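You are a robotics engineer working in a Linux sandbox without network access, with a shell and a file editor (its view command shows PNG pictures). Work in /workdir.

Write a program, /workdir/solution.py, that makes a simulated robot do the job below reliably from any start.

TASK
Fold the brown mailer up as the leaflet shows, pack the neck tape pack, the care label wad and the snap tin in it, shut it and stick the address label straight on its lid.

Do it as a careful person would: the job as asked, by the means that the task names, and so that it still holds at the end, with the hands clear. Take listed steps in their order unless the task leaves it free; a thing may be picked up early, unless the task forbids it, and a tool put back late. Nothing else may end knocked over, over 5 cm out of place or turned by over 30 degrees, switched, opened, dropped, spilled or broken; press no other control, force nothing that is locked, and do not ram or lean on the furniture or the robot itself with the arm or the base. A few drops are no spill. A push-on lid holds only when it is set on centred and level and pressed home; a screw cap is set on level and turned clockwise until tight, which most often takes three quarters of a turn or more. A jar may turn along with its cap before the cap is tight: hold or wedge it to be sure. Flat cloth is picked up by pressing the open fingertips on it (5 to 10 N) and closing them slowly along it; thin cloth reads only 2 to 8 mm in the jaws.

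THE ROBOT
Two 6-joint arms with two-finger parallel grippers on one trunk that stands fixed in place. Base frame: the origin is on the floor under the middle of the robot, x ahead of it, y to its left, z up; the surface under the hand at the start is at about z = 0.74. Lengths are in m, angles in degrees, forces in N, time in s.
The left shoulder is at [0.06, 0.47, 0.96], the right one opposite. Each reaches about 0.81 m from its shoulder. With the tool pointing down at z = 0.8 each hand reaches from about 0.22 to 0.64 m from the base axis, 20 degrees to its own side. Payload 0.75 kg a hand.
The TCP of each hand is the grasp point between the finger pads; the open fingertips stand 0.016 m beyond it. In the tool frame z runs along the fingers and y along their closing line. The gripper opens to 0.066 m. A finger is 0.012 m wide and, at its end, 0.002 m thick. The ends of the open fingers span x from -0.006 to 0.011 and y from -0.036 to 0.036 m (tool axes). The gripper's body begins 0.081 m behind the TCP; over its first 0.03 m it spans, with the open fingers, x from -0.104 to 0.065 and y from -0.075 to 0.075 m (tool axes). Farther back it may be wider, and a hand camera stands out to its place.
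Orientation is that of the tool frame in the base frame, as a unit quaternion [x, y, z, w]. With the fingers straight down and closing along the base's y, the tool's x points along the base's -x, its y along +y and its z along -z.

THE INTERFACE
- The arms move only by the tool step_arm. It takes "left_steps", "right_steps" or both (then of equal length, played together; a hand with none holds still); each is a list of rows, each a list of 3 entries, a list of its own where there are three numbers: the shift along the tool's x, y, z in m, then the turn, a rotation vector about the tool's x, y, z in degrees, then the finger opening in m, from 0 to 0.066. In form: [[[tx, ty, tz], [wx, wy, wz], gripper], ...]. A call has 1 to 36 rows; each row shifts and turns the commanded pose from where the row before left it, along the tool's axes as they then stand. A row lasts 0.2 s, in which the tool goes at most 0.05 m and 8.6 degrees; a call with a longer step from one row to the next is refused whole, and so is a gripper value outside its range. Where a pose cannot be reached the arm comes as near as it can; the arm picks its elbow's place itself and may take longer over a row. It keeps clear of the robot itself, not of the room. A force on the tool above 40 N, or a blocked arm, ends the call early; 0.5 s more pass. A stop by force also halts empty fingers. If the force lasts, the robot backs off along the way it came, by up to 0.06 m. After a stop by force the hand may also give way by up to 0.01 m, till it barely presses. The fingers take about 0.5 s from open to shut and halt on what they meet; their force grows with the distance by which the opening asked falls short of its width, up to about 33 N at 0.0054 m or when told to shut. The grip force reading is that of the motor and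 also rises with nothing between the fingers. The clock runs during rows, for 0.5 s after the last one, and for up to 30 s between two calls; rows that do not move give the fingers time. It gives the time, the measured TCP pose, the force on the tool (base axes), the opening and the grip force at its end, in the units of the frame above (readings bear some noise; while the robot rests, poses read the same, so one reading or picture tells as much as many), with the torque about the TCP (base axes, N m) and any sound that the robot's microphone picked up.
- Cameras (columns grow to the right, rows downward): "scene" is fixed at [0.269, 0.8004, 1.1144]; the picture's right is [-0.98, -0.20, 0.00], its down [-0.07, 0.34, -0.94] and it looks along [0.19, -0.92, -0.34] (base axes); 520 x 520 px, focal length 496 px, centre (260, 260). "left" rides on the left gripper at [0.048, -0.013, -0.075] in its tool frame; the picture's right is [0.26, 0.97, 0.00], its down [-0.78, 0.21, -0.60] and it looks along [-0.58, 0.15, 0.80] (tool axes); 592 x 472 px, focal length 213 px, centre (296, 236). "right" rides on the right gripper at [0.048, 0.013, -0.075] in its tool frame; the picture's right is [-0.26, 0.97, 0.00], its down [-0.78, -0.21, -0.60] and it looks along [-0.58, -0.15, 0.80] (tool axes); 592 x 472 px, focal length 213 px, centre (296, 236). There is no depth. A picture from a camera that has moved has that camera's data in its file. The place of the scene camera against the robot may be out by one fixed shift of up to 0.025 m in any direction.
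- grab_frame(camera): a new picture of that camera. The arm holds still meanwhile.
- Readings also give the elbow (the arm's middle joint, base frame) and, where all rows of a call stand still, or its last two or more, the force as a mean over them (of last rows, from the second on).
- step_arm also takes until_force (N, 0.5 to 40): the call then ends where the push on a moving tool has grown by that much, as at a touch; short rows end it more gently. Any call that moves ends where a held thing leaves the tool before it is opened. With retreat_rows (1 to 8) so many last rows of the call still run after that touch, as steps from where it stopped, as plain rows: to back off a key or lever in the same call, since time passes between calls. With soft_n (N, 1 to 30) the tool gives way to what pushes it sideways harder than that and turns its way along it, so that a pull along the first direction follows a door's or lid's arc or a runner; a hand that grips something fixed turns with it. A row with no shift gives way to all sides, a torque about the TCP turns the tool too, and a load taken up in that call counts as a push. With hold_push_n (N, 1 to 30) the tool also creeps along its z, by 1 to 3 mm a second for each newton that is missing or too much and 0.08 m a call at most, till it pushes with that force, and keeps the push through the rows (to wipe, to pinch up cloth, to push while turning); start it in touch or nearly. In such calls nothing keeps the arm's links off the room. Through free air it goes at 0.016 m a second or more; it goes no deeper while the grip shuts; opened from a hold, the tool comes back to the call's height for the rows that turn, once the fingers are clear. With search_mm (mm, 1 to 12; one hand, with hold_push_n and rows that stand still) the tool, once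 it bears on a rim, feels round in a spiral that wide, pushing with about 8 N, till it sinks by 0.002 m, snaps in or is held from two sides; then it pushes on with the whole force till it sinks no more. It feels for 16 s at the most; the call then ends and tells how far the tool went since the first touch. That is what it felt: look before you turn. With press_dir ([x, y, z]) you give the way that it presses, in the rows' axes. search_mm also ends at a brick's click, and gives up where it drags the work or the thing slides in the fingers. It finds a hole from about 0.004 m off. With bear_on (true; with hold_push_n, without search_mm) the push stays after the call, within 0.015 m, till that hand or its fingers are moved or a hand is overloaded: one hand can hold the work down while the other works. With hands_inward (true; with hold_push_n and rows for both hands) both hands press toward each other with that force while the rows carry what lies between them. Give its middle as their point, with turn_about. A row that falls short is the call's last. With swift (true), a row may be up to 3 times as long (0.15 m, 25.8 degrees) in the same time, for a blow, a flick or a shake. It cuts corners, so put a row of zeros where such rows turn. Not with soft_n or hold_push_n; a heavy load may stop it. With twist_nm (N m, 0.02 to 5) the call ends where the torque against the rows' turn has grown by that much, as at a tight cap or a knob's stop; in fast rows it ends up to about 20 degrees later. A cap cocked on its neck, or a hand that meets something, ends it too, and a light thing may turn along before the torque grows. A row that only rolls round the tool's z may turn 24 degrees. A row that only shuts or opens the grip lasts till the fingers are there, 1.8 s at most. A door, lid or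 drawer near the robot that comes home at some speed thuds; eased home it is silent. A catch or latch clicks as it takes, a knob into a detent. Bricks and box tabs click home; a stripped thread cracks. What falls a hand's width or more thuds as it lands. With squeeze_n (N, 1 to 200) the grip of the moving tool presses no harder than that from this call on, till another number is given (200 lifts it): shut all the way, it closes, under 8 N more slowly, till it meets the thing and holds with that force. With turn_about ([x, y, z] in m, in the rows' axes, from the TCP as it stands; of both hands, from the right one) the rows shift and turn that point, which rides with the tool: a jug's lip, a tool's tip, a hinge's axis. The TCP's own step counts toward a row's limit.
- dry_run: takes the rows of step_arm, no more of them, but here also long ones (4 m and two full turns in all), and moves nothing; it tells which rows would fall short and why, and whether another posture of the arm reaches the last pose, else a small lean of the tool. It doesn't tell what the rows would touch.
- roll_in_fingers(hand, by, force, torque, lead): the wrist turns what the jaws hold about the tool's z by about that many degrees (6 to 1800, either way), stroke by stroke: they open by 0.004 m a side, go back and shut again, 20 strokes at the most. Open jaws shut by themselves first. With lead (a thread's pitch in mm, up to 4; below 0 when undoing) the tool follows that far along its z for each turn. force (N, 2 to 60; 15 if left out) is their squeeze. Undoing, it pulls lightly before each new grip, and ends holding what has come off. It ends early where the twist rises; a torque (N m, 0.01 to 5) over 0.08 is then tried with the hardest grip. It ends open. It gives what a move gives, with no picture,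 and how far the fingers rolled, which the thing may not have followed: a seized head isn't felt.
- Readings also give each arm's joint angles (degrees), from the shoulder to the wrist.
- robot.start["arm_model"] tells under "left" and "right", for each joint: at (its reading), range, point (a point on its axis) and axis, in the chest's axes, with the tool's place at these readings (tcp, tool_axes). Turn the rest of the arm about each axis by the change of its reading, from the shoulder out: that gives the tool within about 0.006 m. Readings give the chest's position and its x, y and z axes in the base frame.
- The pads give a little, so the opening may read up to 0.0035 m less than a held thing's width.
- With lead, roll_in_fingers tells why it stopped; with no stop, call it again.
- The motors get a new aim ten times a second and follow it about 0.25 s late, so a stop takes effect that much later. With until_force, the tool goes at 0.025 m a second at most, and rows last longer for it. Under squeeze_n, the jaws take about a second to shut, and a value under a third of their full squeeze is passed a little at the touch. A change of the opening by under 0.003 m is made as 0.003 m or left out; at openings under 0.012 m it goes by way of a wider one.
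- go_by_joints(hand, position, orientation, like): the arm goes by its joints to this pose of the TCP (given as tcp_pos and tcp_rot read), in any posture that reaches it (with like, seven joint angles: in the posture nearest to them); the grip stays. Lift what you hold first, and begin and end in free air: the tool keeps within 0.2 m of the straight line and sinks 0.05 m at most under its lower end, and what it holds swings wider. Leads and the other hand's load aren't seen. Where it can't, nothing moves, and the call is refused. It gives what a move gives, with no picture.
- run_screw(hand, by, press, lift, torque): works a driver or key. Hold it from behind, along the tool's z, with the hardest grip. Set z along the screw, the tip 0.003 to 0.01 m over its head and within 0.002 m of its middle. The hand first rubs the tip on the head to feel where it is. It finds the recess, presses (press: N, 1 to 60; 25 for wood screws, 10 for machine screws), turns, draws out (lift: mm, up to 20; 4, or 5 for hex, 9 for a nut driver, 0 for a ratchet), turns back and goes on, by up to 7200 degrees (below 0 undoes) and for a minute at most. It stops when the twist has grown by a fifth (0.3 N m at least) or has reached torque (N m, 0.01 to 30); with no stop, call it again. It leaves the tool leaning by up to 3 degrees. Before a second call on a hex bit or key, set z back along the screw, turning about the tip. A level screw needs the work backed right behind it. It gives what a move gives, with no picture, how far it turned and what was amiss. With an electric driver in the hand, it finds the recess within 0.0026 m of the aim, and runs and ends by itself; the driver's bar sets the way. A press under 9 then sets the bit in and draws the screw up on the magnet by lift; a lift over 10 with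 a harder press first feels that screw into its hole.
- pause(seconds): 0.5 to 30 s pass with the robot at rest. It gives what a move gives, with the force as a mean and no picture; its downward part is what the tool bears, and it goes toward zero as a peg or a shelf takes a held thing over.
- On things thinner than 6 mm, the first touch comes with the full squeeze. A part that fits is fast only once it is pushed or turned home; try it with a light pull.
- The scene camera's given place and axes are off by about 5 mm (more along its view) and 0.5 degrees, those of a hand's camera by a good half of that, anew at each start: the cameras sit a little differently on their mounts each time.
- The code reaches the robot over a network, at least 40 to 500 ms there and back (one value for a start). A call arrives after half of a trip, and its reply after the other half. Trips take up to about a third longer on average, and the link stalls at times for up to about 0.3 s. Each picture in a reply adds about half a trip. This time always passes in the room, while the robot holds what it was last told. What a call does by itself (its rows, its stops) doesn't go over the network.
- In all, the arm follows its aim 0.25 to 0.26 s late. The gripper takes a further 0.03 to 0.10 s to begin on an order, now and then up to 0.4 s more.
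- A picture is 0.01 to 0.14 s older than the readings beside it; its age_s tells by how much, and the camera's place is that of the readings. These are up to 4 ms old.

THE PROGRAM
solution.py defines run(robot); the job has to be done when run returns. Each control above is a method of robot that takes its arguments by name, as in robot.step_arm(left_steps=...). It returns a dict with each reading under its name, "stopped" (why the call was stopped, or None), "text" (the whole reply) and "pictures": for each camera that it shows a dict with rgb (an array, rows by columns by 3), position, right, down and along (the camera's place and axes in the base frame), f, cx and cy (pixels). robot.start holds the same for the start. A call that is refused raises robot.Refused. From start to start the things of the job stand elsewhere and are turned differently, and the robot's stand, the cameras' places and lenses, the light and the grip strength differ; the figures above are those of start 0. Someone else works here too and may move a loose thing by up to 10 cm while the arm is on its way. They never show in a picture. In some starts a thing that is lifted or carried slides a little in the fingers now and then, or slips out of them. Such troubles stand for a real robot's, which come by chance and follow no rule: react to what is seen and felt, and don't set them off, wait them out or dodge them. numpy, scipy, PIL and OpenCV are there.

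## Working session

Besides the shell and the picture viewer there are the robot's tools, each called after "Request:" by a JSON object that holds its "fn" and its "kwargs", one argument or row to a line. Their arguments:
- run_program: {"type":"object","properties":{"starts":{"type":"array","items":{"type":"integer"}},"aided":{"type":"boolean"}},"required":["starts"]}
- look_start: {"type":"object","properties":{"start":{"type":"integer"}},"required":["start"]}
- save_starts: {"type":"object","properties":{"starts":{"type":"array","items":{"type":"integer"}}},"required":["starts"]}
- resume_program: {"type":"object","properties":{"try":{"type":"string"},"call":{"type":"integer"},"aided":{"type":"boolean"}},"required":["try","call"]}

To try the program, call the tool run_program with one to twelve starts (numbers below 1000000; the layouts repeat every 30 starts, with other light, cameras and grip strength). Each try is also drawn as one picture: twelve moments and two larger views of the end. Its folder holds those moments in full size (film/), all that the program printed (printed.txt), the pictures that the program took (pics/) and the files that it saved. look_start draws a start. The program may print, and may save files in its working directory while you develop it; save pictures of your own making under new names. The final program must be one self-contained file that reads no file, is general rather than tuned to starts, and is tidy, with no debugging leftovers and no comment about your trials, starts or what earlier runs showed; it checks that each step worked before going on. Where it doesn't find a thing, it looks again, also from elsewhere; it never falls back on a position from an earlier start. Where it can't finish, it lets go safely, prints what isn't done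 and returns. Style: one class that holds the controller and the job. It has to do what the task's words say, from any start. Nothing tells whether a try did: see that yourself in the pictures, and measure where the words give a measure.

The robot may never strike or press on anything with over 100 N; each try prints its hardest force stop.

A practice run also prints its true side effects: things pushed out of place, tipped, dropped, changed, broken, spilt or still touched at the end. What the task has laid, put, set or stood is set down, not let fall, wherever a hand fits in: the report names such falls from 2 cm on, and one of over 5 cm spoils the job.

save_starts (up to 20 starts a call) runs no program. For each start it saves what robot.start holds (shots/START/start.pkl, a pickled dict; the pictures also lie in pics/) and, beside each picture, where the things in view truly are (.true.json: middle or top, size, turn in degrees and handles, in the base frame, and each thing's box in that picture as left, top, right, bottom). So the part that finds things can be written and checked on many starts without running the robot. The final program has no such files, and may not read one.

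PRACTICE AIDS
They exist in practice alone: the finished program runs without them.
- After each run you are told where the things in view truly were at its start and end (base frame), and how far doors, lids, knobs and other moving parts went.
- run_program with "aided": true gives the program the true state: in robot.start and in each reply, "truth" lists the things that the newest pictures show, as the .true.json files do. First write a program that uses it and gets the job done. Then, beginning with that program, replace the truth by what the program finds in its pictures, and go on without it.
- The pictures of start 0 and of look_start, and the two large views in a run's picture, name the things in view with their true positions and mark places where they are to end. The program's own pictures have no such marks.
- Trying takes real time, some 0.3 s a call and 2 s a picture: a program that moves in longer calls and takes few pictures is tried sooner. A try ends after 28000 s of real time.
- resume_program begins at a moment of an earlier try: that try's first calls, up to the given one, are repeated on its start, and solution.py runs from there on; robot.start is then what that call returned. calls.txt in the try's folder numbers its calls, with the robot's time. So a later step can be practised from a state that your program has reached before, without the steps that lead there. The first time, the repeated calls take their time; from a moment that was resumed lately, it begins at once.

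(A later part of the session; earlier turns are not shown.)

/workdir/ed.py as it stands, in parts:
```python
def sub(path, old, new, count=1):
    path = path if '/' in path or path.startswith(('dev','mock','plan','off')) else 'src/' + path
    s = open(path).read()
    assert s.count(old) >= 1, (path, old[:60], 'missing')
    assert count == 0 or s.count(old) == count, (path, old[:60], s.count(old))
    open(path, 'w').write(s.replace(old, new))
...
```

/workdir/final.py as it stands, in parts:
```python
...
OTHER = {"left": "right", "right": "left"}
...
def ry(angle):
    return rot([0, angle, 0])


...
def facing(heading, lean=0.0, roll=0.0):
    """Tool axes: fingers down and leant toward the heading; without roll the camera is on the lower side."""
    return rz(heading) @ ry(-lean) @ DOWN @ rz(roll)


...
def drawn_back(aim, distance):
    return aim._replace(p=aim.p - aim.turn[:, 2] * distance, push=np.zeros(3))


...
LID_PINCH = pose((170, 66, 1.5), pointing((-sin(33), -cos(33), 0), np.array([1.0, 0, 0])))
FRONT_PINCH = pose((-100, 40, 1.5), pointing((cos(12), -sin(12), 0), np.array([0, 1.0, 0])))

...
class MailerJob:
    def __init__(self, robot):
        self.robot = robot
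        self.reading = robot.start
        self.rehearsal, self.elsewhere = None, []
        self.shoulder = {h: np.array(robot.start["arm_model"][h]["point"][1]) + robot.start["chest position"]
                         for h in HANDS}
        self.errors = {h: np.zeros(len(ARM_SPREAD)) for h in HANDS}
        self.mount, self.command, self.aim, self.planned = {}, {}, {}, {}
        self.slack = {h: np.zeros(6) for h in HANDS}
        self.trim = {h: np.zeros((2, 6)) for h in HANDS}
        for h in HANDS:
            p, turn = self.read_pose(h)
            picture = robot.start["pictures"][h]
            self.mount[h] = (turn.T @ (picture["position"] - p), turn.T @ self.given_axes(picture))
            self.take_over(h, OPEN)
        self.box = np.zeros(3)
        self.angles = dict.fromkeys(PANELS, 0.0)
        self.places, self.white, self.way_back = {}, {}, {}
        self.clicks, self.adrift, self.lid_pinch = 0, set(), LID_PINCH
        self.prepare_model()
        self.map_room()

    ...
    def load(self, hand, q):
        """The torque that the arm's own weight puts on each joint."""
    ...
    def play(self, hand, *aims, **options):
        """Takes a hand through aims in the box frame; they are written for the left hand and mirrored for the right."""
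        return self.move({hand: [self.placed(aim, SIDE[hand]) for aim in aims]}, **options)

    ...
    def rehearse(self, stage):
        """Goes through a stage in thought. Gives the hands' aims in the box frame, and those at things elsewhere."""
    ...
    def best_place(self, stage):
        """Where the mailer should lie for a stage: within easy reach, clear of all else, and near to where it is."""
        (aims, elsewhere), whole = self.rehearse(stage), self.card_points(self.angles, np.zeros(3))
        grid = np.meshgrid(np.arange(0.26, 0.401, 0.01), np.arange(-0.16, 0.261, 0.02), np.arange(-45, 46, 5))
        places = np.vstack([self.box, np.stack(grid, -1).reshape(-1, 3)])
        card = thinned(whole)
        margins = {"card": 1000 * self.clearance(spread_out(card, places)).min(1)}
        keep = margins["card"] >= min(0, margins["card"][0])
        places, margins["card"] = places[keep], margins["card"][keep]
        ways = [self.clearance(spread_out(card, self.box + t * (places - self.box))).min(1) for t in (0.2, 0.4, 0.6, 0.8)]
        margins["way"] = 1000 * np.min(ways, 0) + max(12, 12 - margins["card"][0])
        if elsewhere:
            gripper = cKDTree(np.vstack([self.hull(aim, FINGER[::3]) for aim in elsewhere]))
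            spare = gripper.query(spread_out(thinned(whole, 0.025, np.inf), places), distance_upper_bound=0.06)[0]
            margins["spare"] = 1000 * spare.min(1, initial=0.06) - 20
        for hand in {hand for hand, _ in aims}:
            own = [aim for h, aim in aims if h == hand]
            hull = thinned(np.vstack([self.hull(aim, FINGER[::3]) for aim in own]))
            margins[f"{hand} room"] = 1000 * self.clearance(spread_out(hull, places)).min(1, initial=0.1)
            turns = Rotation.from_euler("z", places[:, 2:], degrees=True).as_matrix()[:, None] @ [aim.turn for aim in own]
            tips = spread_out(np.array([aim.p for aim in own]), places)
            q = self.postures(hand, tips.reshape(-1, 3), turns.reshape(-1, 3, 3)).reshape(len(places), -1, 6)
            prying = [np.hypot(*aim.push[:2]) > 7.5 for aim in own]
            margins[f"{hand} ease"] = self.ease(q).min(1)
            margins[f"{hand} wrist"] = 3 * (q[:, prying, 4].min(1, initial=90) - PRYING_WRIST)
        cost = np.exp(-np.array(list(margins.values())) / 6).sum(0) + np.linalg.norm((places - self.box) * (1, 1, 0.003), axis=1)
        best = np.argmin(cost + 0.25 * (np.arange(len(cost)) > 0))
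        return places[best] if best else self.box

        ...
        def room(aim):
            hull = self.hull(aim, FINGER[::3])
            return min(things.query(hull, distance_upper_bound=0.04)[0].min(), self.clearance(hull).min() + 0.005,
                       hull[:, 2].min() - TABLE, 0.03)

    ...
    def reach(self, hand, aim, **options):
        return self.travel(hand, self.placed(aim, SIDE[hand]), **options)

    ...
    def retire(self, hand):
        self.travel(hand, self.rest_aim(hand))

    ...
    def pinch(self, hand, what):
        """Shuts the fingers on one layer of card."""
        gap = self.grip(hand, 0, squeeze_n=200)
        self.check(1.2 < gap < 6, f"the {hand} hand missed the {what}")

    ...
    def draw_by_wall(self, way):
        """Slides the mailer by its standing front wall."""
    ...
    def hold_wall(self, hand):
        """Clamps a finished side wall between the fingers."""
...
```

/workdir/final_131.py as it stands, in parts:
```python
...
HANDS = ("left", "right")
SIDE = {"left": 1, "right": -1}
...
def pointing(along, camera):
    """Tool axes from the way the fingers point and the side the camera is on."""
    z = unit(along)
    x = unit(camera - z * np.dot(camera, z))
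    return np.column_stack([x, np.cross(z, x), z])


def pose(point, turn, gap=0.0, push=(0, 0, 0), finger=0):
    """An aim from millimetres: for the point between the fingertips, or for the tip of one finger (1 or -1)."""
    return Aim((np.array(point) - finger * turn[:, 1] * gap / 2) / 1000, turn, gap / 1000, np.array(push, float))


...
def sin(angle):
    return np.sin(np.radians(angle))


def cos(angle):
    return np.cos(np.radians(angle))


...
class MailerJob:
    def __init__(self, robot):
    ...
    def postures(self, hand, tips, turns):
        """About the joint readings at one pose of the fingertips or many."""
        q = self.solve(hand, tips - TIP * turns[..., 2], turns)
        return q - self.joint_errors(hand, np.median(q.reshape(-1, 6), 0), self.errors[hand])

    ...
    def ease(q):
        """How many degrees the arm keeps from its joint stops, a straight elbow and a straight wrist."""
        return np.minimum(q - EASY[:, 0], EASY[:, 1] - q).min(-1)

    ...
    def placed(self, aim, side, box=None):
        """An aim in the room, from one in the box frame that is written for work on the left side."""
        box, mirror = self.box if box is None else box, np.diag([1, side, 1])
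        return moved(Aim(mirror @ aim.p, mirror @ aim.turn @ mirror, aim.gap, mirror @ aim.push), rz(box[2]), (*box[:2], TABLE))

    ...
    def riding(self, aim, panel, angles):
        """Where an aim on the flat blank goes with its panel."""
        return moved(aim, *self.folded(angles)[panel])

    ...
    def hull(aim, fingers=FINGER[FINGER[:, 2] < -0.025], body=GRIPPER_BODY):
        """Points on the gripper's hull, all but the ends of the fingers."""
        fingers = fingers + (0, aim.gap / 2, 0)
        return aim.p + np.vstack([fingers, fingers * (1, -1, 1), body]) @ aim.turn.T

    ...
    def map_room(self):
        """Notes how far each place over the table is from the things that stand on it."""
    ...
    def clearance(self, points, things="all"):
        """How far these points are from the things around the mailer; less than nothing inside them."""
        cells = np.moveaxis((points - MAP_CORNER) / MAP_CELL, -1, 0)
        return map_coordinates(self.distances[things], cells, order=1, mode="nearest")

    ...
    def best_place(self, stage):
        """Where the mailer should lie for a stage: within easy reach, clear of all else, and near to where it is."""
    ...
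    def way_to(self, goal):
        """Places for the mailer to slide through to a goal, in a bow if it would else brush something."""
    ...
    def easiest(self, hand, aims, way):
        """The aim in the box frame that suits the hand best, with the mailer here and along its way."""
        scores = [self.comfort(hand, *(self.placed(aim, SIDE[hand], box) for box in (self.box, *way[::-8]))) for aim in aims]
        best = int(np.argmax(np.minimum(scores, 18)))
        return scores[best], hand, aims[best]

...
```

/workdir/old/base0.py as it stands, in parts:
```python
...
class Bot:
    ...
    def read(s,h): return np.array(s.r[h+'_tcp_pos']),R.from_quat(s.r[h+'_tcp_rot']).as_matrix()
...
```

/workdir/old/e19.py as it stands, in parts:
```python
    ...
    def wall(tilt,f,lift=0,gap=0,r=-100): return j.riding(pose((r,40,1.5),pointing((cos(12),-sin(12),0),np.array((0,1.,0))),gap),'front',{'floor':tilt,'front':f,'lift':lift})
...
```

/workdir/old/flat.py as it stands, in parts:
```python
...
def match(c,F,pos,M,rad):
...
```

View /workdir/runs/133_start195/film.png

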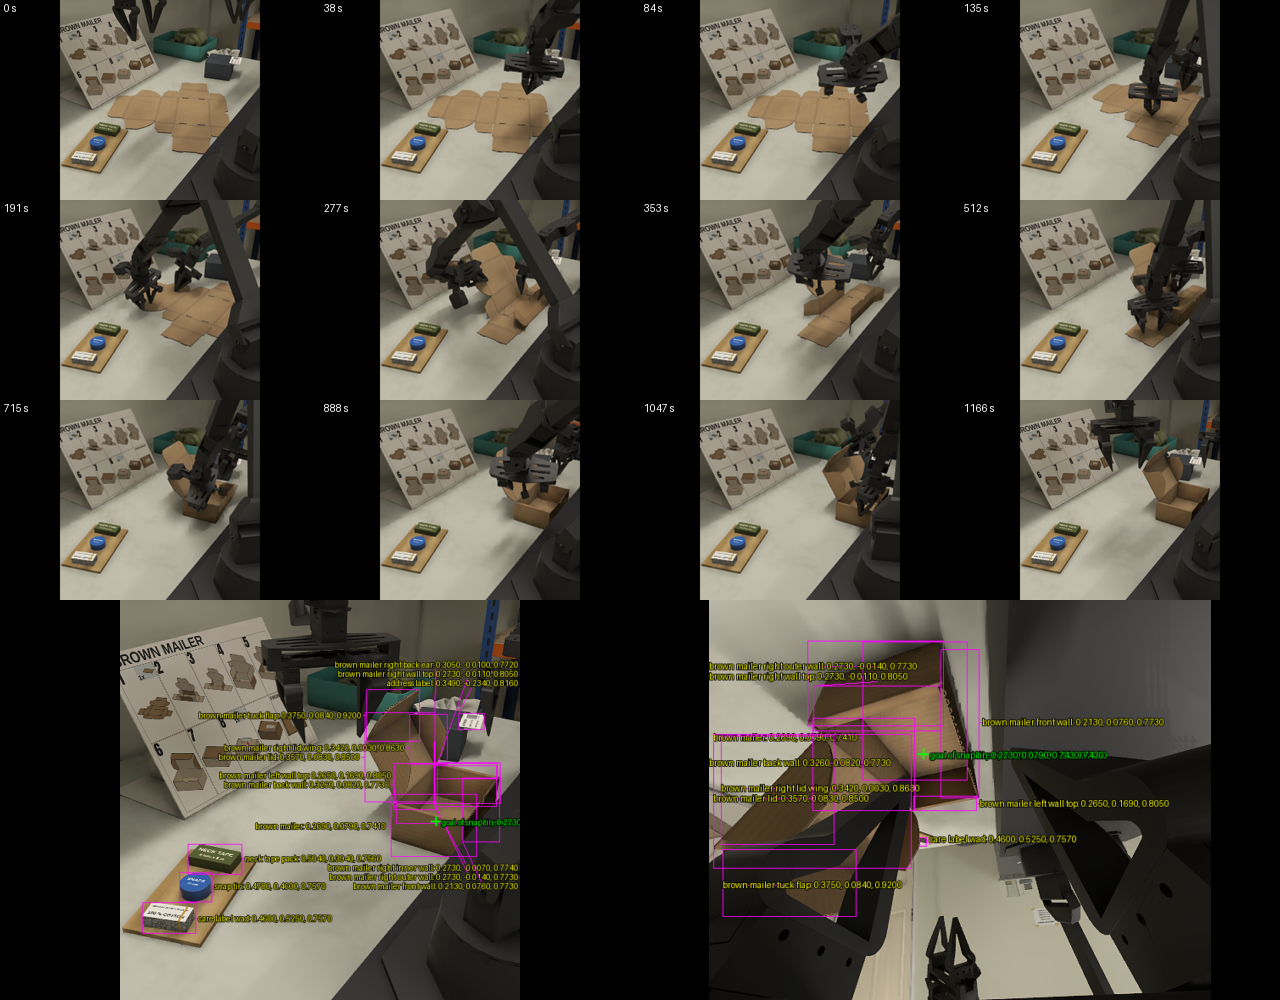

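```bash
cd /workdir; ls src; grep -n "def " src/*.py | cut -d: -f1,3 | sed 's/src\///; s/ *def //; s/(.*//' | awk -F: '{a[$1]=a[$1]" "$2} END{for(k in a) print k":"a[k]}'; grep -n "def shift" -B75 -A45 src/e_fold.py | cut -d- -f2- | cut -c1-140
```

```text
a_head.py
b1_arm.py
b2_room.py
c_see.py
c_things.py
d_job.py
e_fold.py
f_lid.py
g_pack.py
h_label.py
i_job.py
f_lid.py: bend_flap hold crimp_wing squeeze fold_lid_flaps pin_wall reopen_lid hold shut_lid on finger draw nip shut
b2_room.py: placed play play_both press_on let_up riding on_panel hull card_points map_room clearance comfort rehearse best_place way_to way cost travel room reach
h_label.py: label_grip peel_label at hanging_label contrasts fetch_label lay_label at press_label
d_job.py: rest_aim sight_blank survey seek locate spot
c_see.py: prepare_model folded depth_of_card to_box given_axes camera_pose look with_layers project rays sample in_sight place_points match_outline seen adjust climb fit_camera at misfit fit_mailer frames_at misfit silhouette agreement seek_mailer score scan_folds top_view find_blank sight_on_blank calibrate misfit
b1_arm.py: __init__ chain solve postures ease load joint_errors true_pose joints_for read_pose joints tip send take_over pin_command jump lead give rows_to move after_stop learn_friction settle relax grip
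e_fold.py: stand_by retire glance observe wait check pinch hold_floor shift easiest drag_blank draw_by_wall pry at arc crease lift_wing on_lid raise_lid on_wing take_lid take_front sight_hanging_blank on_front raise_front crease_front press reached crease_back press reached raise_walls on_ear fold_ear seat_back_wall raise_side fork carry leading rolling start_roll push restart_roll push begin_roll lock_side astride press_home hold_wall slide leave_wall roll_left_wall begin_right_wall finish_right_wall finish_roll
i_job.py: let_go make_room perform persist find_everything roll_right_wall shut label finish steps persistently stage side work
c_things.py: table_colour hidden tint ground solid outline contrast against_table candidates find contrasts
a_head.py: rot rotvec rx ry rz unit wrap facing pointing pose moved pushing shifted drawn_back thinned spread_out sin cos mailer_panels mirrored block finger_edges
g_pack.py: item_grip item_aim holds pick stow packed pack_item pack

    # ---------------------------------------------------------------- small skills

    def stand_by(self, hand, higher=0):
        self.reach(hand, pose((-20, 190, 170 + higher), facing(-75, 42 - higher / 8), 66))

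    def retire(self, hand):
        self.travel(hand, self.rest_aim(hand))

    def glance(self, cameras, ranges=None, **options):
        """Updates the mailer's place, and the folds that have a range, from these cameras. Returns whether it could."""
        if self.rehearsal is not None:
            return True
        views, box, angles = [self.look(camera) for camera in cameras], self.box, dict(self.angles)
        for seek in (False, True)[:len(cameras)]:
            if seek:
                self.seek_mailer(views)
            self.scan_folds(views, ranges or {})
            share = self.fit_mailer(views, list(ranges or {}), **options)
            self.seen(views, ranges, share)  #D
            if share > 0.45:
                return True
            self.box, self.angles = box, dict(angles)
        return False

    def observe(self, ranges=None):
        """Looks at the mailer from both sides, and if need be again from higher up."""
        for higher in (0, 60):
            for hand in HANDS:
                self.stand_by(hand, higher)
            if self.glance(HANDS, ranges):
                return
        raise Setback("the mailer is not as it should be")

    def wait(self, seconds):
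        if self.rehearsal is None:
            self.reading = self.robot.pause(seconds=seconds)

    def check(self, done, trouble):
        if not done and self.rehearsal is None:
            raise Setback(trouble)

    def pinch(self, hand, what):
        """Shuts the fingers on one layer of card."""
        gap = self.grip(hand, 0, squeeze_n=200)
        self.say("pinch", what, gap)  #D
        self.check(1.2 < gap < 6, f"the {hand} hand missed the {what}")

    def hold_floor(self, hand, u=-20, v=25, gap=50):
        return self.press_on(hand, pose((u, v, 3), facing(-90, 22), gap))

52:    def shift(self, goal):
        """Slides the mailer to a new place, and looks where it has got to."""
        self.say("shift", self.box * (1000, 1000, 1), goal * (1000, 1000, 1), "bow", (self.way_to(goal)[7] - (self.box + goal) / 2) * (1000,
        if self.angles["front"] < 45:
            self.drag_blank(self.way_to(goal))
        else:
            self.draw_by_wall(self.way_to(goal))
        self.observe()

    def easiest(self, hand, aims, way):
        """The aim in the box frame that suits the hand best, with the mailer here and along its way."""
        scores = [self.comfort(hand, *(self.placed(aim, SIDE[hand], box) for box in (self.box, *way[::-8]))) for aim in aims]
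        best = int(np.argmax(np.minimum(scores, 18)))
        return scores[best], hand, aims[best]

    def drag_blank(self, way):
        """Slides the flat blank under the fingertips of both hands."""
        aims = [pose((u, v, 3), facing(heading, lean)) for v in (130, 78) for u in (0, 35, -35)
                for heading in (-50, -70, -30) for lean in (20, 30)]
        paths = {}
        for hand in HANDS:
            hold = self.press_on(hand, self.easiest(hand, aims, way)[2], 10)
            path = [self.placed(hold, SIDE[hand], box) for box in (self.box, *way[1::2])]
            paths[hand] = [pushing(b, *2.7 * unit(b.p - a.p)[:2], -10) for a, b in zip(path, path[1:])]
        self.move(paths, speed=0.05, spin=12, free=False, wait=2, gently=True)
        self.box = way[-1]
        self.let_up(*HANDS)

    def draw_by_wall(self, way):
        """Slides the mailer by its standing front wall."""
        aims = [self.riding(pose((-102, v, 1.5), pointing((cos(lean), -sin(lean), 0), np.array([0, 1.0, 0])), 40),
                            "front", self.angles) for v in (0, 20, 40) for lean in (15, 25, 35)]
        _, hand, hold = max((self.easiest(hand, aims, way) for hand in HANDS), key=lambda choice: choice[0])
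        self.retire(OTHER[hand])
        self.reach(hand, drawn_back(hold, 0.05))
        self.play(hand, hold, speed=0.06)
        self.pinch(hand, "front wall")
        self.slide([hand], way)
        self.leave_wall(hand)

    def pry(self, hand, flap, u, edge, hinge, turn):
        """Sets the outer fingertip on the table beside a flap, pushes into its edge and swings it up till it stays ajar."""
        def at(v, w, inward=0.0, down=0.0, slope=0.0):
            return pose((u, v, w), turn, 40, (0, -inward * cos(slope), -inward * sin(slope) - down), finger=1)

        def arc(angle, inward=9.0, down=0.0, radius=edge - hinge - 1.2):
```

```bash
cd /workdir; grep -n "^RANGES\|^EASY\|^PLINTH\|^LEAFLET\|^UPPER_ARM\|^FOREARM\|^HAND\b\|^STIFF\|^PRYING" -A1 src/a_head.py; cat dev.py | sed -n 1,74p | cut -c1-220; cat seq.py e72.py mk.sh
```

```text
26:PLINTH = (0.184, 0.86)  # the robot's plinth: below this height the hands keep ahead of this x
27:LEAFLET = (0.62, 0.21)  # the leaflet stands beyond this x, within this y of the middle
28-SUNDRIES = (0.38, -0.38, 0.8)  # other work stands beyond this x and y, up to this height
--
35:UPPER_ARM = np.array([0.06, 0.0, 0.3])
36:FOREARM = 0.3
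37:HAND = 0.1997
38-TIP = 0.016
39:RANGES = np.array([[-172, 172], [-101, 67], [20, 175], [-172, 172], [-102, 123.5], [-172, 172]])
40:EASY = np.array([[-173, 173], [-102, 68], [22, 176], [-173, 173], [8, 124], [-173, 173]])
41:PRYING_WRIST = 17  # the least bend of the wrist for a hard push sideways
42-WRIST_BENT_BACK = np.array([30, 20, 150, 0, -50, 90])  # about the arm's other posture for a shallow tool
43:STIFFNESS = np.radians([130.0, 190.0, 230.0, 30.0, 60.0, 20.0])
44-

import pickle as _pk, time as _time, os as _os
np.set_printoptions(linewidth=220, suppress=True, precision=1)
class Spy:
    strict=False
    def __init__(s, robot):
        s.r=robot; s.start=robot.start; s.Refused=robot.Refused; s.n=0; s.truth={}; s.last=robot.start; s.note(robot.start); s.pics=0; s.job=None
    def note(s, r):
        for t in r.get('truth') or []: s.truth[t['name'].replace('brown mailer ','')]=dict(t,n=s.n)
    def __getattr__(s, name):
        f=getattr(s.r,name)
        def g(**k):
            r=f(**k); s.n+=1; s.note(r); s.last=r
            if s.job is not None and name!='grab_frame': s.job.trace(r,name,k)
            if r.get('stopped'):
                say('  STOP',s.n,name,r['stopped'][:110])
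                if s.strict and 'left the tool' not in r['stopped']: raise SystemExit
            for line in r['text'].split('\n'):
                if not line.startswith(('time_s','left_','right_','chest','left joints','right joints','taken','stopped','stops so far')): say('  text',s.n,line[:160])
            return r
        return g
_trace=open('trace.txt','w')
_out=open('out.txt','w')
def say(*a):
    import builtins; builtins.print(*a,file=_out,flush=True)
print=say
SHORT={'front wall':'F','back wall':'B','lid':'L','tuck flap':'T','left front ear':'lfe','left back ear':'lbe','right front ear':'rfe','right back ear':'rbe','left outer wall':'lo','left wall top':'lt','left inner wall':
LONG={'front wall':'front','back wall':'back','lid':'lid','tuck flap':'tuck','left outer wall':'left outer','left wall top':'left top','left inner wall':'left inner','right outer wall':'right outer','right wall top':'rig
class Dev(MailerJob):
    quiet=[k for k in SHORT if False]
    def __init__(s, robot, state=None):
        s.spy=Spy(robot); s.k=0; s.spy.job=s
        if state is not None: s.clicks=0; s.adrift=set(); s.way_back={}; s.rehearsal=None
        if state is None: super().__init__(s.spy)
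        else:
            d=_pk.load(open(state,'rb')); s.__dict__.update({k:Aim(*v[1:]) if isinstance(v,tuple) and isinstance(v[0],str) and v[0]=='Aim' else v for k,v in d['d'].items()}); s.aim={h:Aim(*a) for h,a in s.aim.items()}; s
    def mark(s, name):
        d={k:v for k,v in s.__dict__.items() if k not in('robot','spy','cover','edge','face','distances','k')}
        d['aim']={h:tuple(a) for h,a in s.aim.items()}
        d={k:('Aim',)+tuple(v) if isinstance(v,Aim) else v for k,v in d.items()}
        d['reading']={k:v for k,v in s.reading.items() if k!='pictures'}
        _pk.dump(dict(d=d,n=s.spy.n,truth=s.spy.truth),open(f'{name}.pkl','wb')); say('MARK',name,'call',s.spy.n,'t',s.reading['time_s'])
    def tell(s, tag=''):
        T=s.spy.truth; m=T.get('brown mailer'); o=''
        if m: o+=f"box {m['centre']} {m['yaw']+90:.0f} t{m['tilt']} "
        o+=' '.join(f"{SHORT[k]}={t['now']:.0f}"+('' if t['n']==s.spy.n else '?') for k,t in sorted(T.items(),key=lambda kv:list(SHORT).index(kv[0]) if kv[0] in SHORT else 0) if k in SHORT and abs(t["now"])>0.7 and k not
        say(f'[{s.spy.n}]',tag,o,'|',' '.join(f"{h[0]}{s.to_box(s.tip(h)[0])*1000} F{np.round(s.force(h)).astype(int)}" for h in HANDS if s.tip(h)[0][2]<0.96))
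    def snap(s, tag, *cams):
        if s.rehearsal is not None: return
        n0=s.spy.n; vs=[s.look(c) for c in cams or ('scene',)]; s.keep(vs,tag)
        for t in s.spy.truth.values():
            if t['n']>n0: t['n']=s.spy.n
        s.tell(tag); return vs
    def true_angles(s):
        for k,t in s.spy.truth.items():
            if k in SHORT: s.angles[LONG.get(k,k)]=t['now']
    def force(s,h): return np.array(s.reading[f'{h}_wrist_force'])
    def say(s,*a):
        if s.rehearsal is None: say('   ',*a)
    def seen(s,views,names=(),share=0):
        s.keep(views,'see'); n0=s.spy.n-len(views)
        for t in s.spy.truth.values():
            if t['n']>n0: t['n']=s.spy.n
        s.tell('see'); say('      fit',round(share,2),s.box*(1000,1000,1),{k:round(float(s.angles[k]),1) for k in names or ()})
        _pk.dump(([{k:v for k,v in w.items() if k not in('blue','brown','dark','card')} for w in views],s.box,dict(s.angles),dict(s.spy.truth)),open(f'view{s.spy.n}.pkl','wb'))
    def keep(s,views,tag):
        for v in views:
            s.k+=1; im=v['rgb'] if v['camera']=='scene' else v['rgb'][::-1,::-1]
            im=np.ascontiguousarray(im[...,::-1]); cv2.putText(im,f'{s.k} {tag} {s.spy.n}',(6,18),0,0.6,(0,255,255),2); cv2.imwrite(f's{s.k:03d}.png',im)
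    def truth_obstacles(s,T=None):
        T=T or s.spy.truth; s.places={}; s.white=getattr(s,'white',{})
        for n,k in (('label','address label'),('board','snap tin'))+tuple((n,n) for n in BERTHS):
            if k in T: s.places[n]=np.array([*T[k]['centre'][:2],T[k]['yaw']])
        s.map_room()
NAMES=['cal','walls','lbe','lears','rbe','ears','left','right','lwing','wings','packed','shut','done']
def go(robot,state=None,last=None):
    j=Dev(robot,state); j.way_back=dict(j.way_back)
    at=NAMES.index(_os.path.basename(state)[:-4])+1 if state else 0
    for n,(_,f) in list(zip(NAMES,j.steps()))[at:]:
        f()
        if n=='done': j.snap('end','scene','left','right')
        j.mark(n)
        if n==last: break
    return j
def which(robot):
    import glob
    t=robot.start['time_s']
    if t==0: return None
    for f in sorted(glob.glob('/workdir/runs/*/out.txt'))[::-1]:
        for m in re.finditer(r'MARK (\w+) call \d+ t ([\d.]+)',open(f).read()):
            if -0.1<t-float(m[2])<3:
                p=_os.path.dirname(f)+f'/{m[1]}.pkl'
                if np.allclose(_pk.load(open(p,'rb'))['d']['reading']['left_tcp_pos'],robot.start['left_tcp_pos'],atol=0.002): return p
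    raise RuntimeError('no mark')
def nextstep(robot,n=99):
    p=which(robot)
    return go(robot,p,NAMES[min(len(NAMES)-1,(NAMES.index(_os.path.basename(p)[:-4]) if p else -1)+n)])
def _nosnap(s,tag,*cams):
    if s.rehearsal is None: say(f'[{s.spy.n}]',tag,' '.join(f"{h[0]}{s.to_box(s.tip(h)[0])*1000} F{np.round(s.force(h)).astype(int)}" for h in HANDS if s.tip(h)[0][2]<0.96))
Dev.snap=_nosnap
#!/bin/bash
cd /workdir; cat $(LC_ALL=C ls src/*.py) dev.py $1 wrap.py > solution.py; python3 -c "import ast;ast.parse(open('solution.py').read())"
```

```bash
cd /workdir; grep -n "def slide" -A32 src/e_fold.py | cut -d- -f2-; grep -n "^GRIPPER_BODY\|^FINGER\b" -A6 src/a_head.py | cut -c1-170; grep -rh "out of reach" runs/*/out.txt | cut -c1-220 | sort | uniq -c | sort -rn | head -12; python - <<'EOF'
import json
for f in ('595_left','596_right'):
    print({k:v for k,v in json.load(open(f'/workdir/runs/133_start195/pics/{f}.json')).items()})
EOF
```

```text
445:    def slide(self, hands, way):
        """Slides the mailer through these places with the hands that are on it."""
        holds = {hand: self.on_panel(hand, "floor") for hand in hands}
        self.box = way[-1]
        self.move({hand: [self.placed(hold, SIDE[hand], box) for box in way] for hand, hold in holds.items()},
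                  speed=0.06, spin=15, free=False, wait=2)

    def leave_wall(self, hand, gap=34):
        self.move({hand: pushing(self.aim[hand], 0, 0, 0)}, free=False)
        self.grip(hand, gap, squeeze_n=200)
        self.move({hand: drawn_back(self.aim[hand], 0.075)})

    def roll_left_wall(self):
        self.stand_by("right")
        if self.angles["left outer"] < 25:
            self.seat_back_wall("left")
        self.stand_by("left")
        self.press_on("right", pose((5, 35, 3), facing(-30, 15, -90)))
        self.begin_roll("left")
        self.let_up("right", back=0.09)
        self.finish_roll("left")

    def begin_right_wall(self):
        self.stand_by("right")
        self.hold_wall("left")
        self.begin_roll("right")

    def finish_right_wall(self):
        self.leave_wall("left")
        self.finish_roll("right")

    def finish_roll(self, hand):
        self.stand_by(OTHER[hand])
195:FINGER = finger_edges()
196:GRIPPER_BODY = np.vstack([block((-30, 30), (-75, 75), (97, 112)), block((-35, 30), (-30, 30), (125, 230), 30),
197-                          block((-110, -50), (-25, 25), (112, 150), 20), block((45, 65), (-25, 25), (83, 105), 20)])
198-PANELS = mailer_panels()
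199-SLOTS = [np.array([(17.5, 84.6), (41.5, 84.6), (41.5, 89.3), (17.5, 89.3)]) * (su, sv) / 1000
200-         for su in (1, -1) for sv in (1, -1)]
201-# Where each hand looks at the blank from: u, v and w (mm), heading, lean and roll.
202-SIGHTINGS = ((100, 50, 200, 30, 0, 0), (90, -20, 110, 50, 25, 0), (40, 40, 70, 60, 12, -70), (20, 100, 100, 60, -5, -20),
      1   text 85 right hand out of reach, approached as far as the arm can: row 6 (row 6: the arm would meet the robot's body; short by 0.007 m and 2.0 degrees)
      1   text 50 left hand out of reach, approached as far as the arm can: row 1 (row 1: the arm would meet the robot's body; short by 0.003 m and 0.0 degrees)
      1   text 47 left hand out of reach, approached as far as the arm can: row 1 (row 1: the arm would meet the robot's body; short by 0.008 m and 0.0 degrees)
      1   text 46 left hand out of reach, approached as far as the arm can: row 3 (row 3: the arm would meet the robot's body; short by 0.017 m and 0.0 degrees)
      1   text 143 left hand out of reach, approached as far as the arm can: row 3 (row 3: the arm would meet the robot's body; short by 0.007 m and 1.0 degrees)
      1   text 105 right hand out of reach, approached as far as the arm can: row 7 (row 7: the arm would meet the robot's body; short by 0.01 m and 3.0 degrees)
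{'position': [0.1982, 0.3566, 0.9392], 'right': [0.8897, 0.4292, -0.1554], 'down': [0.2399, -0.1501, 0.9591], 'along': [0.3884, -0.8906, -0.2366], 'f': 212.8, 'cx': 296.0, 'cy': 236.0, 'age_s': 0.049}
{'position': [0.2258, -0.2094, 0.9395], 'right': [-0.9166, 0.3456, 0.2009], 'down': [0.2728, 0.1733, 0.9463], 'along': [0.2922, 0.9223, -0.2532], 'f': 212.8, 'cx': 296.0, 'cy': 236.0, 'age_s': 0.019}
```

Request:
{"fn": "save_starts", "kwargs": {
  "starts": [195]
}}

```text
shots/195: start.pkl, pics/000_scene.true.json, pics/000_right.true.json, pics/000_left.true.json
```

```bash
cd /workdir; cat > t195.py <<'EOF'
import sys,pickle,runpy,numpy as np
from operator import methodcaller
np.set_printoptions(linewidth=220, suppress=True, precision=1)
g=runpy.run_path(sys.argv[1]); G=g['MailerJob'].__init__.__globals__
st=pickle.load(open('shots/195/start.pkl','rb'))
class R: start=st; Refused=KeyError
j=g['MailerJob'](R()); globals().update({k:G[k] for k in ('pose','pointing','cos','sin','SIDE','HANDS','drawn_back','FINGER')})
j.box=np.array([0.269,0.079,3.0])
j.angles.update({k:90. for k in j.angles if k!='floor'}); j.angles.update(lid=-33.6,tuck=61)
j.places={'board':np.array([.482,.459,-161]),'neck tape pack':np.array([.504,.394,-164]),'care label wad':np.array([.46,.525,-157]),'snap tin':np.array([.478,.46,0]),'label':np.array([.349,-.234,-76])}
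j.map_room()
for h in HANDS: j.aim[h]=j.placed(pose((-20,190,170),G['facing'](-75,42),66),SIDE[h])
last=[methodcaller(n) for n in('pack','shut','label')]
goal=j.best_place(lambda d:[s(d) for s in last]); print(goal*(1000,1000,1)); way=j.way_to(goal)
for h in HANDS:
  for v in (0,20,40):
    for lean in (15,25,35):
        a=j.riding(pose((-102,v,1.5),pointing((cos(lean),-sin(lean),0),np.array([0,1.0,0])),40),'front',j.angles)
        A=j.placed(a,SIDE[h]); hull=j.hull(A); q=j.postures(h,A.p,A.turn)
        print(h,v,lean,'score',round(j.easiest(h,[a],way)[0],1),'ease',round(j.ease(q),1),'clear',round(1000*j.clearance(hull).min(),1),'q',q,'tip',A.p*1000,'x',A.turn[:,0],'z',A.turn[:,2]*10,'minx',hull[np.argmin(hull[:,0])]*1000)
EOF
python t195.py final_131.py
```

```text
[370.  80.  10.]
left 0 15 score -19.7 ease 20.9 clear -19.7 q [ 66.2  21.8 115.7  11.   28.9 -29.8] tip [212.5  76.  786.9] x [-0.1  1.  -0.3] z [ 0.1 -2.6 -9.7] minx [134.5 130.  887.3]
left 0 25 score -20.2 ease 8.5 clear -20.2 q [ 64.   19.6 123.6  35.4  16.5 -55.3] tip [212.5  76.  786.9] x [-0.   0.9 -0.4] z [ 0.2 -4.2 -9.1] minx [133.7 146.5 875.7]
left 0 35 score -20.9 ease 6.4 clear -20.9 q [  61.7   19.4  130.4   98.4   14.4 -119.9] tip [212.5  76.  786.9] x [-0.   0.8 -0.6] z [ 0.3 -5.7 -8.2] minx [132.9 160.8 861.4]
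left 20 15 score -20.8 ease 19.1 clear -20.8 q [ 65.   19.4 120.1  12.3  27.1 -32.3] tip [211.4  96.  786.9] x [-0.1  1.  -0.3] z [ 0.1 -2.6 -9.7] minx [133.5 150.  887.3]
left 20 25 score -21.3 ease 7.5 clear -21.3 q [ 62.6  17.4 127.7  40.6  15.5 -61.9] tip [211.4  96.  786.9] x [-0.   0.9 -0.4] z [ 0.2 -4.2 -9.1] minx [132.6 166.5 875.7]
left 20 35 score -21.9 ease 7.6 clear -21.9 q [  60.    17.5  134.3  103.6   15.6 -126.8] tip [211.4  96.  786.9] x [-0.   0.8 -0.6] z [ 0.3 -5.7 -8.2] minx [131.9 180.8 861.4]
left 40 15 score -21.8 ease 17.5 clear -21.8 q [ 63.7  17.  124.3  13.7  25.5 -35. ] tip [210.4 116.  786.9] x [-0.1  1.  -0.3] z [ 0.1 -2.6 -9.7] minx [132.5 169.9 887.3]
left 40 25 score -22.3 ease 6.8 clear -22.3 q [ 61.   15.2 131.7  46.3  14.8 -69.2] tip [210.4 116.  786.9] x [-0.   0.9 -0.4] z [ 0.2 -4.2 -9.1] minx [131.6 186.5 875.7]
left 40 35 score -23.0 ease 8.9 clear -23.0 q [  58.    15.7  138.   107.5   16.9 -132.6] tip [210.4 116.  786.9] x [-0.   0.8 -0.6] z [ 0.3 -5.7 -8.2] minx [130.8 200.8 861.4]
right 0 15 score -17.2 ease 24.6 clear -17.2 q [ 72.4  43.4  74.7   7.   48.  -24.6] tip [212.5  76.  786.9] x [ 0.1 -1.  -0.3] z [-0.1  2.6 -9.7] minx [137.4  76.  888.4]
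right 0 25 score -16.7 ease 24.7 clear -16.7 q [ 70.9  39.1  85.9  17.1  32.7 -34.7] tip [212.5  76.  786.9] x [ 0.  -0.9 -0.4] z [-0.2  4.2 -9.1] minx [138.3  58.3 887.5]
right 0 35 score -16.2 ease 12.2 clear -16.2 q [ 69.4  36.9  95.   41.6  20.2 -59.5] tip [212.5  76.  786.9] x [ 0.  -0.8 -0.6] z [-0.3  5.7 -8.2] minx [139.2  41.1 883.6]
right 20 15 score -16.2 ease 27.9 clear -16.2 q [ 71.6  40.1  81.1   7.7  45.  -26.2] tip [213.5  56.1 786.9] x [ 0.1 -1.  -0.3] z [-0.1  2.6 -9.7] minx [138.4  56.  888.4]
right 20 25 score -15.6 ease 22.3 clear -15.6 q [ 70.   36.3  91.5  19.1  30.3 -37.6] tip [213.5  56.1 786.9] x [ 0.  -0.9 -0.4] z [-0.2  4.2 -9.1] minx [139.3  38.4 887.5]
right 20 35 score -15.8 ease 11.0 clear -15.8 q [ 68.3  34.4 100.1  47.4  19.  -66.5] tip [213.5  56.1 786.9] x [ 0.  -0.8 -0.6] z [-0.3  5.7 -8.2] minx [140.3  21.1 883.6]
right 40 15 score -15.1 ease 31.0 clear -15.1 q [ 70.7  37.   87.    8.4  42.3 -27.8] tip [214.6  36.1 786.9] x [ 0.1 -1.  -0.3] z [-0.1  2.6 -9.7] minx [139.5  36.  888.4]
right 40 25 score -14.6 ease 20.2 clear -14.6 q [ 69.   33.6  96.8  21.3  28.2 -40.9] tip [214.6  36.1 786.9] x [ 0.  -0.9 -0.4] z [-0.2  4.2 -9.1] minx [140.4  18.4 887.5]
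right 40 35 score -15.8 ease 10.0 clear -15.8 q [ 67.2  32.  104.9  53.8  18.  -74. ] tip [214.6  36.1 786.9] x [ 0.  -0.8 -0.6] z [-0.3  5.7 -8.2] minx [141.3   1.1 883.6]
```

```bash
cd /workdir; grep -n "def hold_wall" -B22 -A12 src/e_fold.py | cut -d- -f2-; grep -n "def finish_roll" -A14 src/e_fold.py | cut -d- -f2-; sed -n 1,85p src/f_lid.py; grep -n "hold_floor" src/*.py | cut -c1-150; grep -n "^def facing" -A14 src/a_head.py | cut -d- -f2-;  grep -n "^def pose" -A8 src/a_head.py | cut -d- -f2-
```

```text
        for light in (1, 2, 1):
            self.grip(hand, 0, wait=4, squeeze_n=200)
            self.play(hand, astride(21), speed=0.02, spin=10, free=False, wait=2)
            self.say("closed", self.reading[f"{hand}_finger_gap"]); self.snap("closed", OTHER[hand])  #D
            self.grip(hand, 0, wait=8, squeeze_n=light)
            self.play(hand, astride(17, force=2), astride(10, force=3), speed=0.004, free=False, wait=2)
            self.say("stroked", self.reading[f"{hand}_finger_gap"]); self.snap("stroked", OTHER[hand])  #D
            self.grip(hand, 18, wait=3, squeeze_n=200)
            self.play(hand, astride(21, -7, 18), speed=0.02, spin=10, free=False)
            self.snap("loose", OTHER[hand])  #D
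            if self.clicks:
                break
        self.play(hand, astride(30, 0, 30), astride(95, 0, 30), speed=0.08, free=False)
        self.angles.update({f"{hand} top": 80, f"{hand} inner": 100})

    def press_home(self, hand):
        """Presses on top of a rolled wall, so that its tabs go right into their slots."""
        self.press_on(hand, pose((-5, 85.5, 66.5), ry(-8) @ facing(-90, 0), 44), 18, above=0.04)
        self.wait(2)
        self.snap("home", "scene")  #D
        self.let_up(hand)

434:    def hold_wall(self, hand):
        """Clamps a finished side wall between the fingers."""
        astride = pose((-25, 90, 41), ry(-10) @ facing(-90, 0, 90), 36)
        self.reach(hand, drawn_back(astride, 0.065))
        self.play(hand, astride, speed=0.06)
        self.settle(hand)
        gap = self.grip(hand, 0, squeeze_n=200)
        self.say("wall", hand, gap)  #D
        self.check(6.5 < gap < 11.5, f"the {hand} wall is not rolled tight")
        self.move({hand: pushing(self.aim[hand], 0, 0, -4.5)}, free=False)

    def slide(self, hands, way):
        """Slides the mailer through these places with the hands that are on it."""
476:    def finish_roll(self, hand):
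        self.stand_by(OTHER[hand])
        self.lock_side(hand)
        self.observe({"lid": (-50, 0)})
        self.press_home(hand)
        self.check(self.clicks, f"the tabs of the {hand} wall did not click home")
        self.clicks = 0
        self.angles.update({f"{hand} top": 90, f"{hand} inner": 90})
        self.observe()

    # ---------------------------------------------------------------- lid flaps and shutting

    def bend_flap(self, hand, flap, spot, skews, camera, angle):
        """Pinches a flap of the lid and turns it inward; it springs back to a good half of the angle."""
        name = flap if flap == "tuck" else f"{hand} {flap}"

        def hold(fold, gap=0.0):
            skew = np.interp(fold, (0, 110), skews)
            turn = pointing((-sin(skew), -cos(skew), 0), camera * np.array([-cos(skew), sin(skew), 0]))
            panel = name.replace("right", "left")
            return self.riding(pose((*spot, 1.5), turn, gap), panel, {**self.angles, panel: fold})

        start = hold(self.angles[name], 40)
        self.reach(hand, drawn_back(start, 0.05))
        self.play(hand, start, speed=0.08)
        self.pinch(hand, flap)
        self.play(hand, *map(hold, np.linspace(self.angles[name], angle, 7)), speed=0.06, free=False, wait=10)
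        self.snap(name, hand)  #D
        self.angles[name] = 0.56 * angle
        self.play(hand, *map(hold, np.linspace(angle, self.angles[name], 4)), speed=0.06, free=False)
        self.grip(hand, 24)
        self.move({hand: drawn_back(self.aim[hand], 0.05)})

    def crimp_wing(self, hand, angle):
        """Pushes a wing over and squeezes it against the lid, with one finger behind the lid."""
        def squeeze(fold, radius=40.0, play=0.0):
            v, w = 81.6 + radius * cos(fold) + 1.5 * sin(fold), 1.5 + radius * sin(fold) - 1.5 * cos(fold)
            turn = pointing((-sin(20), -cos(20), 0), np.array([-1.0, 0, 0]))
            return self.riding(pose((186, v + 2, w), turn, w + play, finger=np.sign(turn[2, 1])), "lid", self.angles)

        start = squeeze(self.angles[f"{hand} wing"] - 22, play=22)
        self.reach(hand, drawn_back(start, 0.03))
        self.play(hand, start, *[squeeze(fold, play=12) for fold in np.linspace(self.angles[f"{hand} wing"], 118, 5)],
                  speed=0.05, free=False)
        self.snap("pushed", hand)  #D
        self.play(hand, *map(squeeze, np.linspace(122, angle, 6)), speed=0.02, free=False, wait=2)
        self.say("crimp", self.reading[f"{hand}_finger_gap"], self.aim[hand].gap)  #D
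        self.wait(10)
        self.snap("crimped", hand)  #D
        self.play(hand, *[squeeze(fold, play=8) for fold in (150, 135, 120, 100, 80)], speed=0.05, free=False)
        self.move({hand: drawn_back(self.aim[hand], 0.04)})
        self.angles[f"{hand} wing"] = 0.595 * angle

    def fold_lid_flaps(self, hand):
        """Folds in the wing on this side, and with the left hand the tuck flap too."""
        wing = f"{hand} wing"
        self.stand_by(hand)
        self.hold_wall(OTHER[hand])
        self.glance([hand], {"lid": (-45, -10), wing: (self.angles[wing] - 20, self.angles[wing] + 20)})
        if hand == "left" and self.angles["tuck"] < 45:
            self.bend_flap(hand, "tuck", (271, 58), (25, 20), -1, 115)
            self.stand_by(hand)
            self.glance([hand], {"lid": (-45, -10), "tuck": (40, 90), wing: (0, 30)})
        if self.angles[wing] < 45:
            self.bend_flap(hand, "wing", (186, 122), (55, 25), 1, 105)
        self.crimp_wing(hand, 160)
        self.leave_wall(OTHER[hand])
        self.observe({"lid": (-45, -10), "tuck": (40, 90), wing: (60, 120)})
        self.check(self.angles[wing] > 85, f"the {wing} did not stay folded")

    def pin_wall(self, hand):
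        """Presses on top of a side wall from outside, clear of the wing that is to slide in beside it."""
        for across in (88, 86.5, 85.5):
            aim = pose((12, across, 66.5), facing(-90, 38, -90), 0)
            self.reach(hand, drawn_back(aim, 0.05))
            self.play(hand, shifted(aim, UP * 0.006), speed=0.06)
            self.settle(hand)
            self.play(hand, aim, pushing(aim, 0, 0, -15), speed=0.02, free=False, wait=1)
            self.relax(hand)
            _, v, w = 1000 * self.to_box(self.tip(hand)[0])
            self.say("pinned", v, w)  #D
            if abs(v) < 91.5 and w > 63:
                return
            self.let_up(hand, back=0.03)
        raise Setback("the side wall could not be held down")

    def reopen_lid(self, hand):
        """Swings a lid that hangs forward back by its tuck flap, so that it has spring again for the nip."""
        def hold(lid, gap=0.0):
            turn = pointing((sin(6), -cos(6), 0), np.array([1.0, 0, 0]))
            return self.riding(pose((271, 58, 1.5), turn, gap), "tuck", {**self.angles, "lid": lid})

        start = hold(self.angles["lid"], 40)
        self.reach(hand, drawn_back(start, 0.05))
src/e_fold.py:49:    def hold_floor(self, hand, u=-20, v=25, gap=50):
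src/e_fold.py:163:        self.hold_floor("right", -30 if self.angles["front"] < 45 else 0)
96:def facing(heading, lean=0.0, roll=0.0):
    """Tool axes: fingers down and leant toward the heading; without roll the camera is on the lower side."""
    return rz(heading) @ ry(-lean) @ DOWN @ rz(roll)


def pointing(along, camera):
    """Tool axes from the way the fingers point and the side the camera is on."""
    z = unit(along)
    x = unit(camera - z * np.dot(camera, z))
    return np.column_stack([x, np.cross(z, x), z])


def pose(point, turn, gap=0.0, push=(0, 0, 0), finger=0):
    """An aim from millimetres: for the point between the fingertips, or for the tip of one finger (1 or -1)."""
    return Aim((np.array(point) - finger * turn[:, 1] * gap / 2) / 1000, turn, gap / 1000, np.array(push, float))
108:def pose(point, turn, gap=0.0, push=(0, 0, 0), finger=0):
    """An aim from millimetres: for the point between the fingertips, or for the tip of one finger (1 or -1)."""
    return Aim((np.array(point) - finger * turn[:, 1] * gap / 2) / 1000, turn, gap / 1000, np.array(push, float))


def moved(aim, turn, shift):
    return Aim(turn @ aim.p + shift, turn @ aim.turn, aim.gap, turn @ aim.push)
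```

```bash
cd /workdir; python3 - <<'EOF'
import glob,re,numpy as np
rows=[]
for f in sorted(glob.glob('runs/10[68]_*/out.txt')+glob.glob('runs/11[25]_*/out.txt')):
    t=open(f).read(); mark='start'
    for l in t.splitlines():
        m=re.match(r'MARK (\w+)',l)
        if m: mark=m[1]
        m=re.search(r'shift \[([^\]]*)\] \[([^\]]*)\]',l)
        if m:
            a,b=np.array(m[1].split(),float),np.array(m[2].split(),float)
            if min(a[0],b[0])<295 and mark not in('start','cal'): rows.append(f"{f.split('/')[1]} after {mark}: {a.round().astype(int).tolist()} -> {b.round().astype(int).tolist()}")
print('\n'.join(rows))
EOF
```

```text
106_start1 after lears: [318, 23, -4] -> [290, 80, 0]
106_start1 after rbe: [292, 76, 0] -> [330, 100, 5]
106_start1 after left: [356, 24, -31] -> [290, 80, 5]
106_start12 after left: [330, 124, 0] -> [270, 100, 5]
106_start14 after lears: [324, 50, -4] -> [290, 60, 0]
106_start14 after rbe: [291, 59, 0] -> [320, 60, 0]
106_start17 after lears: [322, 90, 2] -> [280, 80, 0]
106_start17 after rbe: [287, 77, 2] -> [320, 100, 15]
106_start17 after left: [373, 72, -27] -> [280, 80, 0]
106_start6 after left: [312, 45, 7] -> [280, 60, 5]
106_start6 after wings: [284, 66, 4] -> [320, 40, 5]
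108_start33 after lears: [320, 103, 4] -> [280, 80, 0]
108_start33 after rbe: [282, 82, 1] -> [320, 100, 5]
108_start33 after left: [321, 99, 8] -> [280, 100, 0]
108_start34 after left: [325, 68, 2] -> [270, 60, 5]
108_start36 after left: [315, 40, 8] -> [280, 60, 5]
108_start36 after wings: [279, 66, 6] -> [320, 40, 5]
108_start39 after lears: [335, 76, 0] -> [290, 60, 0]
108_start39 after rbe: [290, 62, 0] -> [330, 100, 5]
108_start40 after left: [320, 82, 7] -> [290, 160, 5]
108_start41 after left: [349, 108, 0] -> [280, 100, 0]
108_start41 after wings: [286, 98, 1] -> [340, 60, 10]
108_start45 after left: [321, 79, 3] -> [280, 80, 0]
108_start45 after wings: [286, 72, 1] -> [320, 40, 5]
108_start47 after lears: [362, 56, -31] -> [280, 80, 0]
108_start47 after rbe: [282, 78, 0] -> [320, 100, 15]
108_start47 after left: [369, 75, -29] -> [270, 60, 0]
112_start61 after lears: [392, 120, 1] -> [290, 80, 0]
112_start61 after rbe: [291, 80, 0] -> [330, 100, 5]
112_start63 after left: [338, 96, 1] -> [280, 80, 0]
112_start69 after lears: [328, 67, 3] -> [290, 60, 0]
112_start69 after rbe: [291, 60, 1] -> [330, 100, 5]
112_start70 after left: [321, 81, 5] -> [290, 160, 5]
112_start74 after lears: [326, 58, 1] -> [290, 60, 0]
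112_start74 after rbe: [294, 59, 1] -> [320, 60, 0]
112_start77 after left: [363, 62, -28] -> [280, 80, 0]
115_start20 after lears: [398, 98, -1] -> [290, 80, 0]
115_start20 after rbe: [290, 78, 0] -> [340, 100, 0]
115_start20 after left: [339, 100, 2] -> [270, 80, 0]
115_start23 after left: [318, 121, 3] -> [290, 100, 5]
115_start23 after wings: [290, 105, 5] -> [340, 60, 5]
115_start24 after left: [369, 38, -28] -> [290, 20, 0]
115_start24 after wings: [293, 18, 1] -> [330, 40, 5]
115_start25 after left: [343, 98, 0] -> [280, 80, 0]
115_start28 after walls: [327, -70, -3] -> [290, -80, 0]
```

```bash
cd /workdir; grep -l "out of reach" runs/*/out.txt | tr '\n' ' '; cat > p134.py <<'EOF'
from ed import sub
sub('src/e_fold.py','''        """Slides the mailer by its standing front wall."""
''','''        """Slides the mailer by its standing front wall, or by a rolled side wall where that leaves the hand more room."""
''')
sub('src/e_fold.py','''        _, hand, hold = max((self.easiest(hand, aims, way) for hand in HANDS), key=lambda choice: choice[0])
        self.retire(OTHER[hand])
        self.reach(hand, drawn_back(hold, 0.05))
        self.play(hand, hold, speed=0.06)
        self.pinch(hand, "front wall")
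''','''        choices = [self.easiest(hand, aims, way) for hand in HANDS]
        if all(margin < 0 for margin, _, _ in choices):
            choices += [self.easiest(hand, [WALL_CLAMP], way) for hand in self.rolled]
        _, hand, hold = max(choices, key=lambda choice: choice[0])
        self.say("draw", [round(choice[0]) for choice in choices], hand, hold is WALL_CLAMP)  #D
        self.retire(OTHER[hand])
        if hold is WALL_CLAMP:
            self.hold_wall(hand)
        else:
            self.reach(hand, drawn_back(hold, 0.05))
            self.play(hand, hold, speed=0.06)
            self.pinch(hand, "front wall")
''')
sub('src/e_fold.py','''        astride = pose((-25, 90, 41), ry(-10) @ facing(-90, 0, 90), 36)
        self.reach(hand, drawn_back(astride, 0.065))
        self.play(hand, astride, speed=0.06)
''','''        self.reach(hand, drawn_back(WALL_CLAMP, 0.065))
        self.play(hand, WALL_CLAMP, speed=0.06)
''')
sub('src/e_fold.py','''        self.clicks = 0
        self.angles.update({f"{hand} top": 90, f"{hand} inner": 90})
''','''        self.clicks, self.rolled = 0, self.rolled | {hand}
        self.angles.update({f"{hand} top": 90, f"{hand} inner": 90})
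''')
sub('src/a_head.py','''FRONT_PINCH = ''','''WALL_CLAMP = pose((-25, 90, 41), ry(-10) @ facing(-90, 0, 90), 36)
FRONT_PINCH = ''')
sub('src/b1_arm.py','''        self.clicks, self.adrift, self.lid_pinch = 0, set(), LID_PINCH
''','''        self.clicks, self.adrift, self.rolled, self.lid_pinch = 0, set(), set(), LID_PINCH
''')
sub('src/b2_room.py','''        grid = np.meshgrid(np.arange(0.26, 0.401, 0.01), np.arange''','''        nearest = 0.26 if self.rolled else 0.28  # any nearer, the plinth keeps the hands from the front wall
        grid = np.meshgrid(np.arange(nearest, 0.401, 0.01), np.arange''')
EOF
python p134.py; ./final.sh; sed -i "s/^j.map_room()/j.map_room(); j.rolled={'left','right'}/" t195.py; cat >> t195.py <<'EOF'
for box in (j.box,np.array([0.26,0.079,0]),np.array([0.28,-0.05,10])):
  j.box=box; way=j.way_to(goal)
  print([ (h,round(j.easiest(h,[G['WALL_CLAMP']],way)[0],1)) for h in HANDS])
j.box=np.array([0.269,0.079,3.0]); aims,_=j.rehearse(lambda d: d.draw_by_wall(way)); print(len(aims),{h for h,_ in aims})
EOF
python t195.py final.py | tail -4; ./go.sh 99 e72.py; tail -12 solution.py
```

```text
runs/015_start5/out.txt runs/032_start5/out.txt runs/046_start5/out.txt runs/082_start8/out.txt unused: ['__init__']
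undefined: set()
2084 lines, longest 130 >130: 0
[('left', np.float64(12.2)), ('right', np.float64(12.2))]
[('left', np.float64(12.2)), ('right', np.float64(12.2))]
[('left', np.float64(11.5)), ('right', np.float64(12.2))]
21 {'right', 'left'}
    p=which(robot)
    return go(robot,p,NAMES[min(len(NAMES)-1,(NAMES.index(_os.path.basename(p)[:-4]) if p else -1)+n)])
def _nosnap(s,tag,*cams):
    if s.rehearsal is None: say(f'[{s.spy.n}]',tag,' '.join(f"{h[0]}{s.to_box(s.tip(h)[0])*1000} F{np.round(s.force(h)).astype(int)}" for h in HANDS if s.tip(h)[0][2]<0.96))
Dev.snap=_nosnap
def run(robot): nextstep(robot,99)
_run=run
def run(robot):
    import traceback
    try: _run(robot)
    except SystemExit: say('EXIT')
    except Exception as e: say('ERROR',repr(e)[:200],' > '.join(f'{f.name}:{f.lineno}' for f in traceback.extract_tb(e.__traceback__)[1:]))
```

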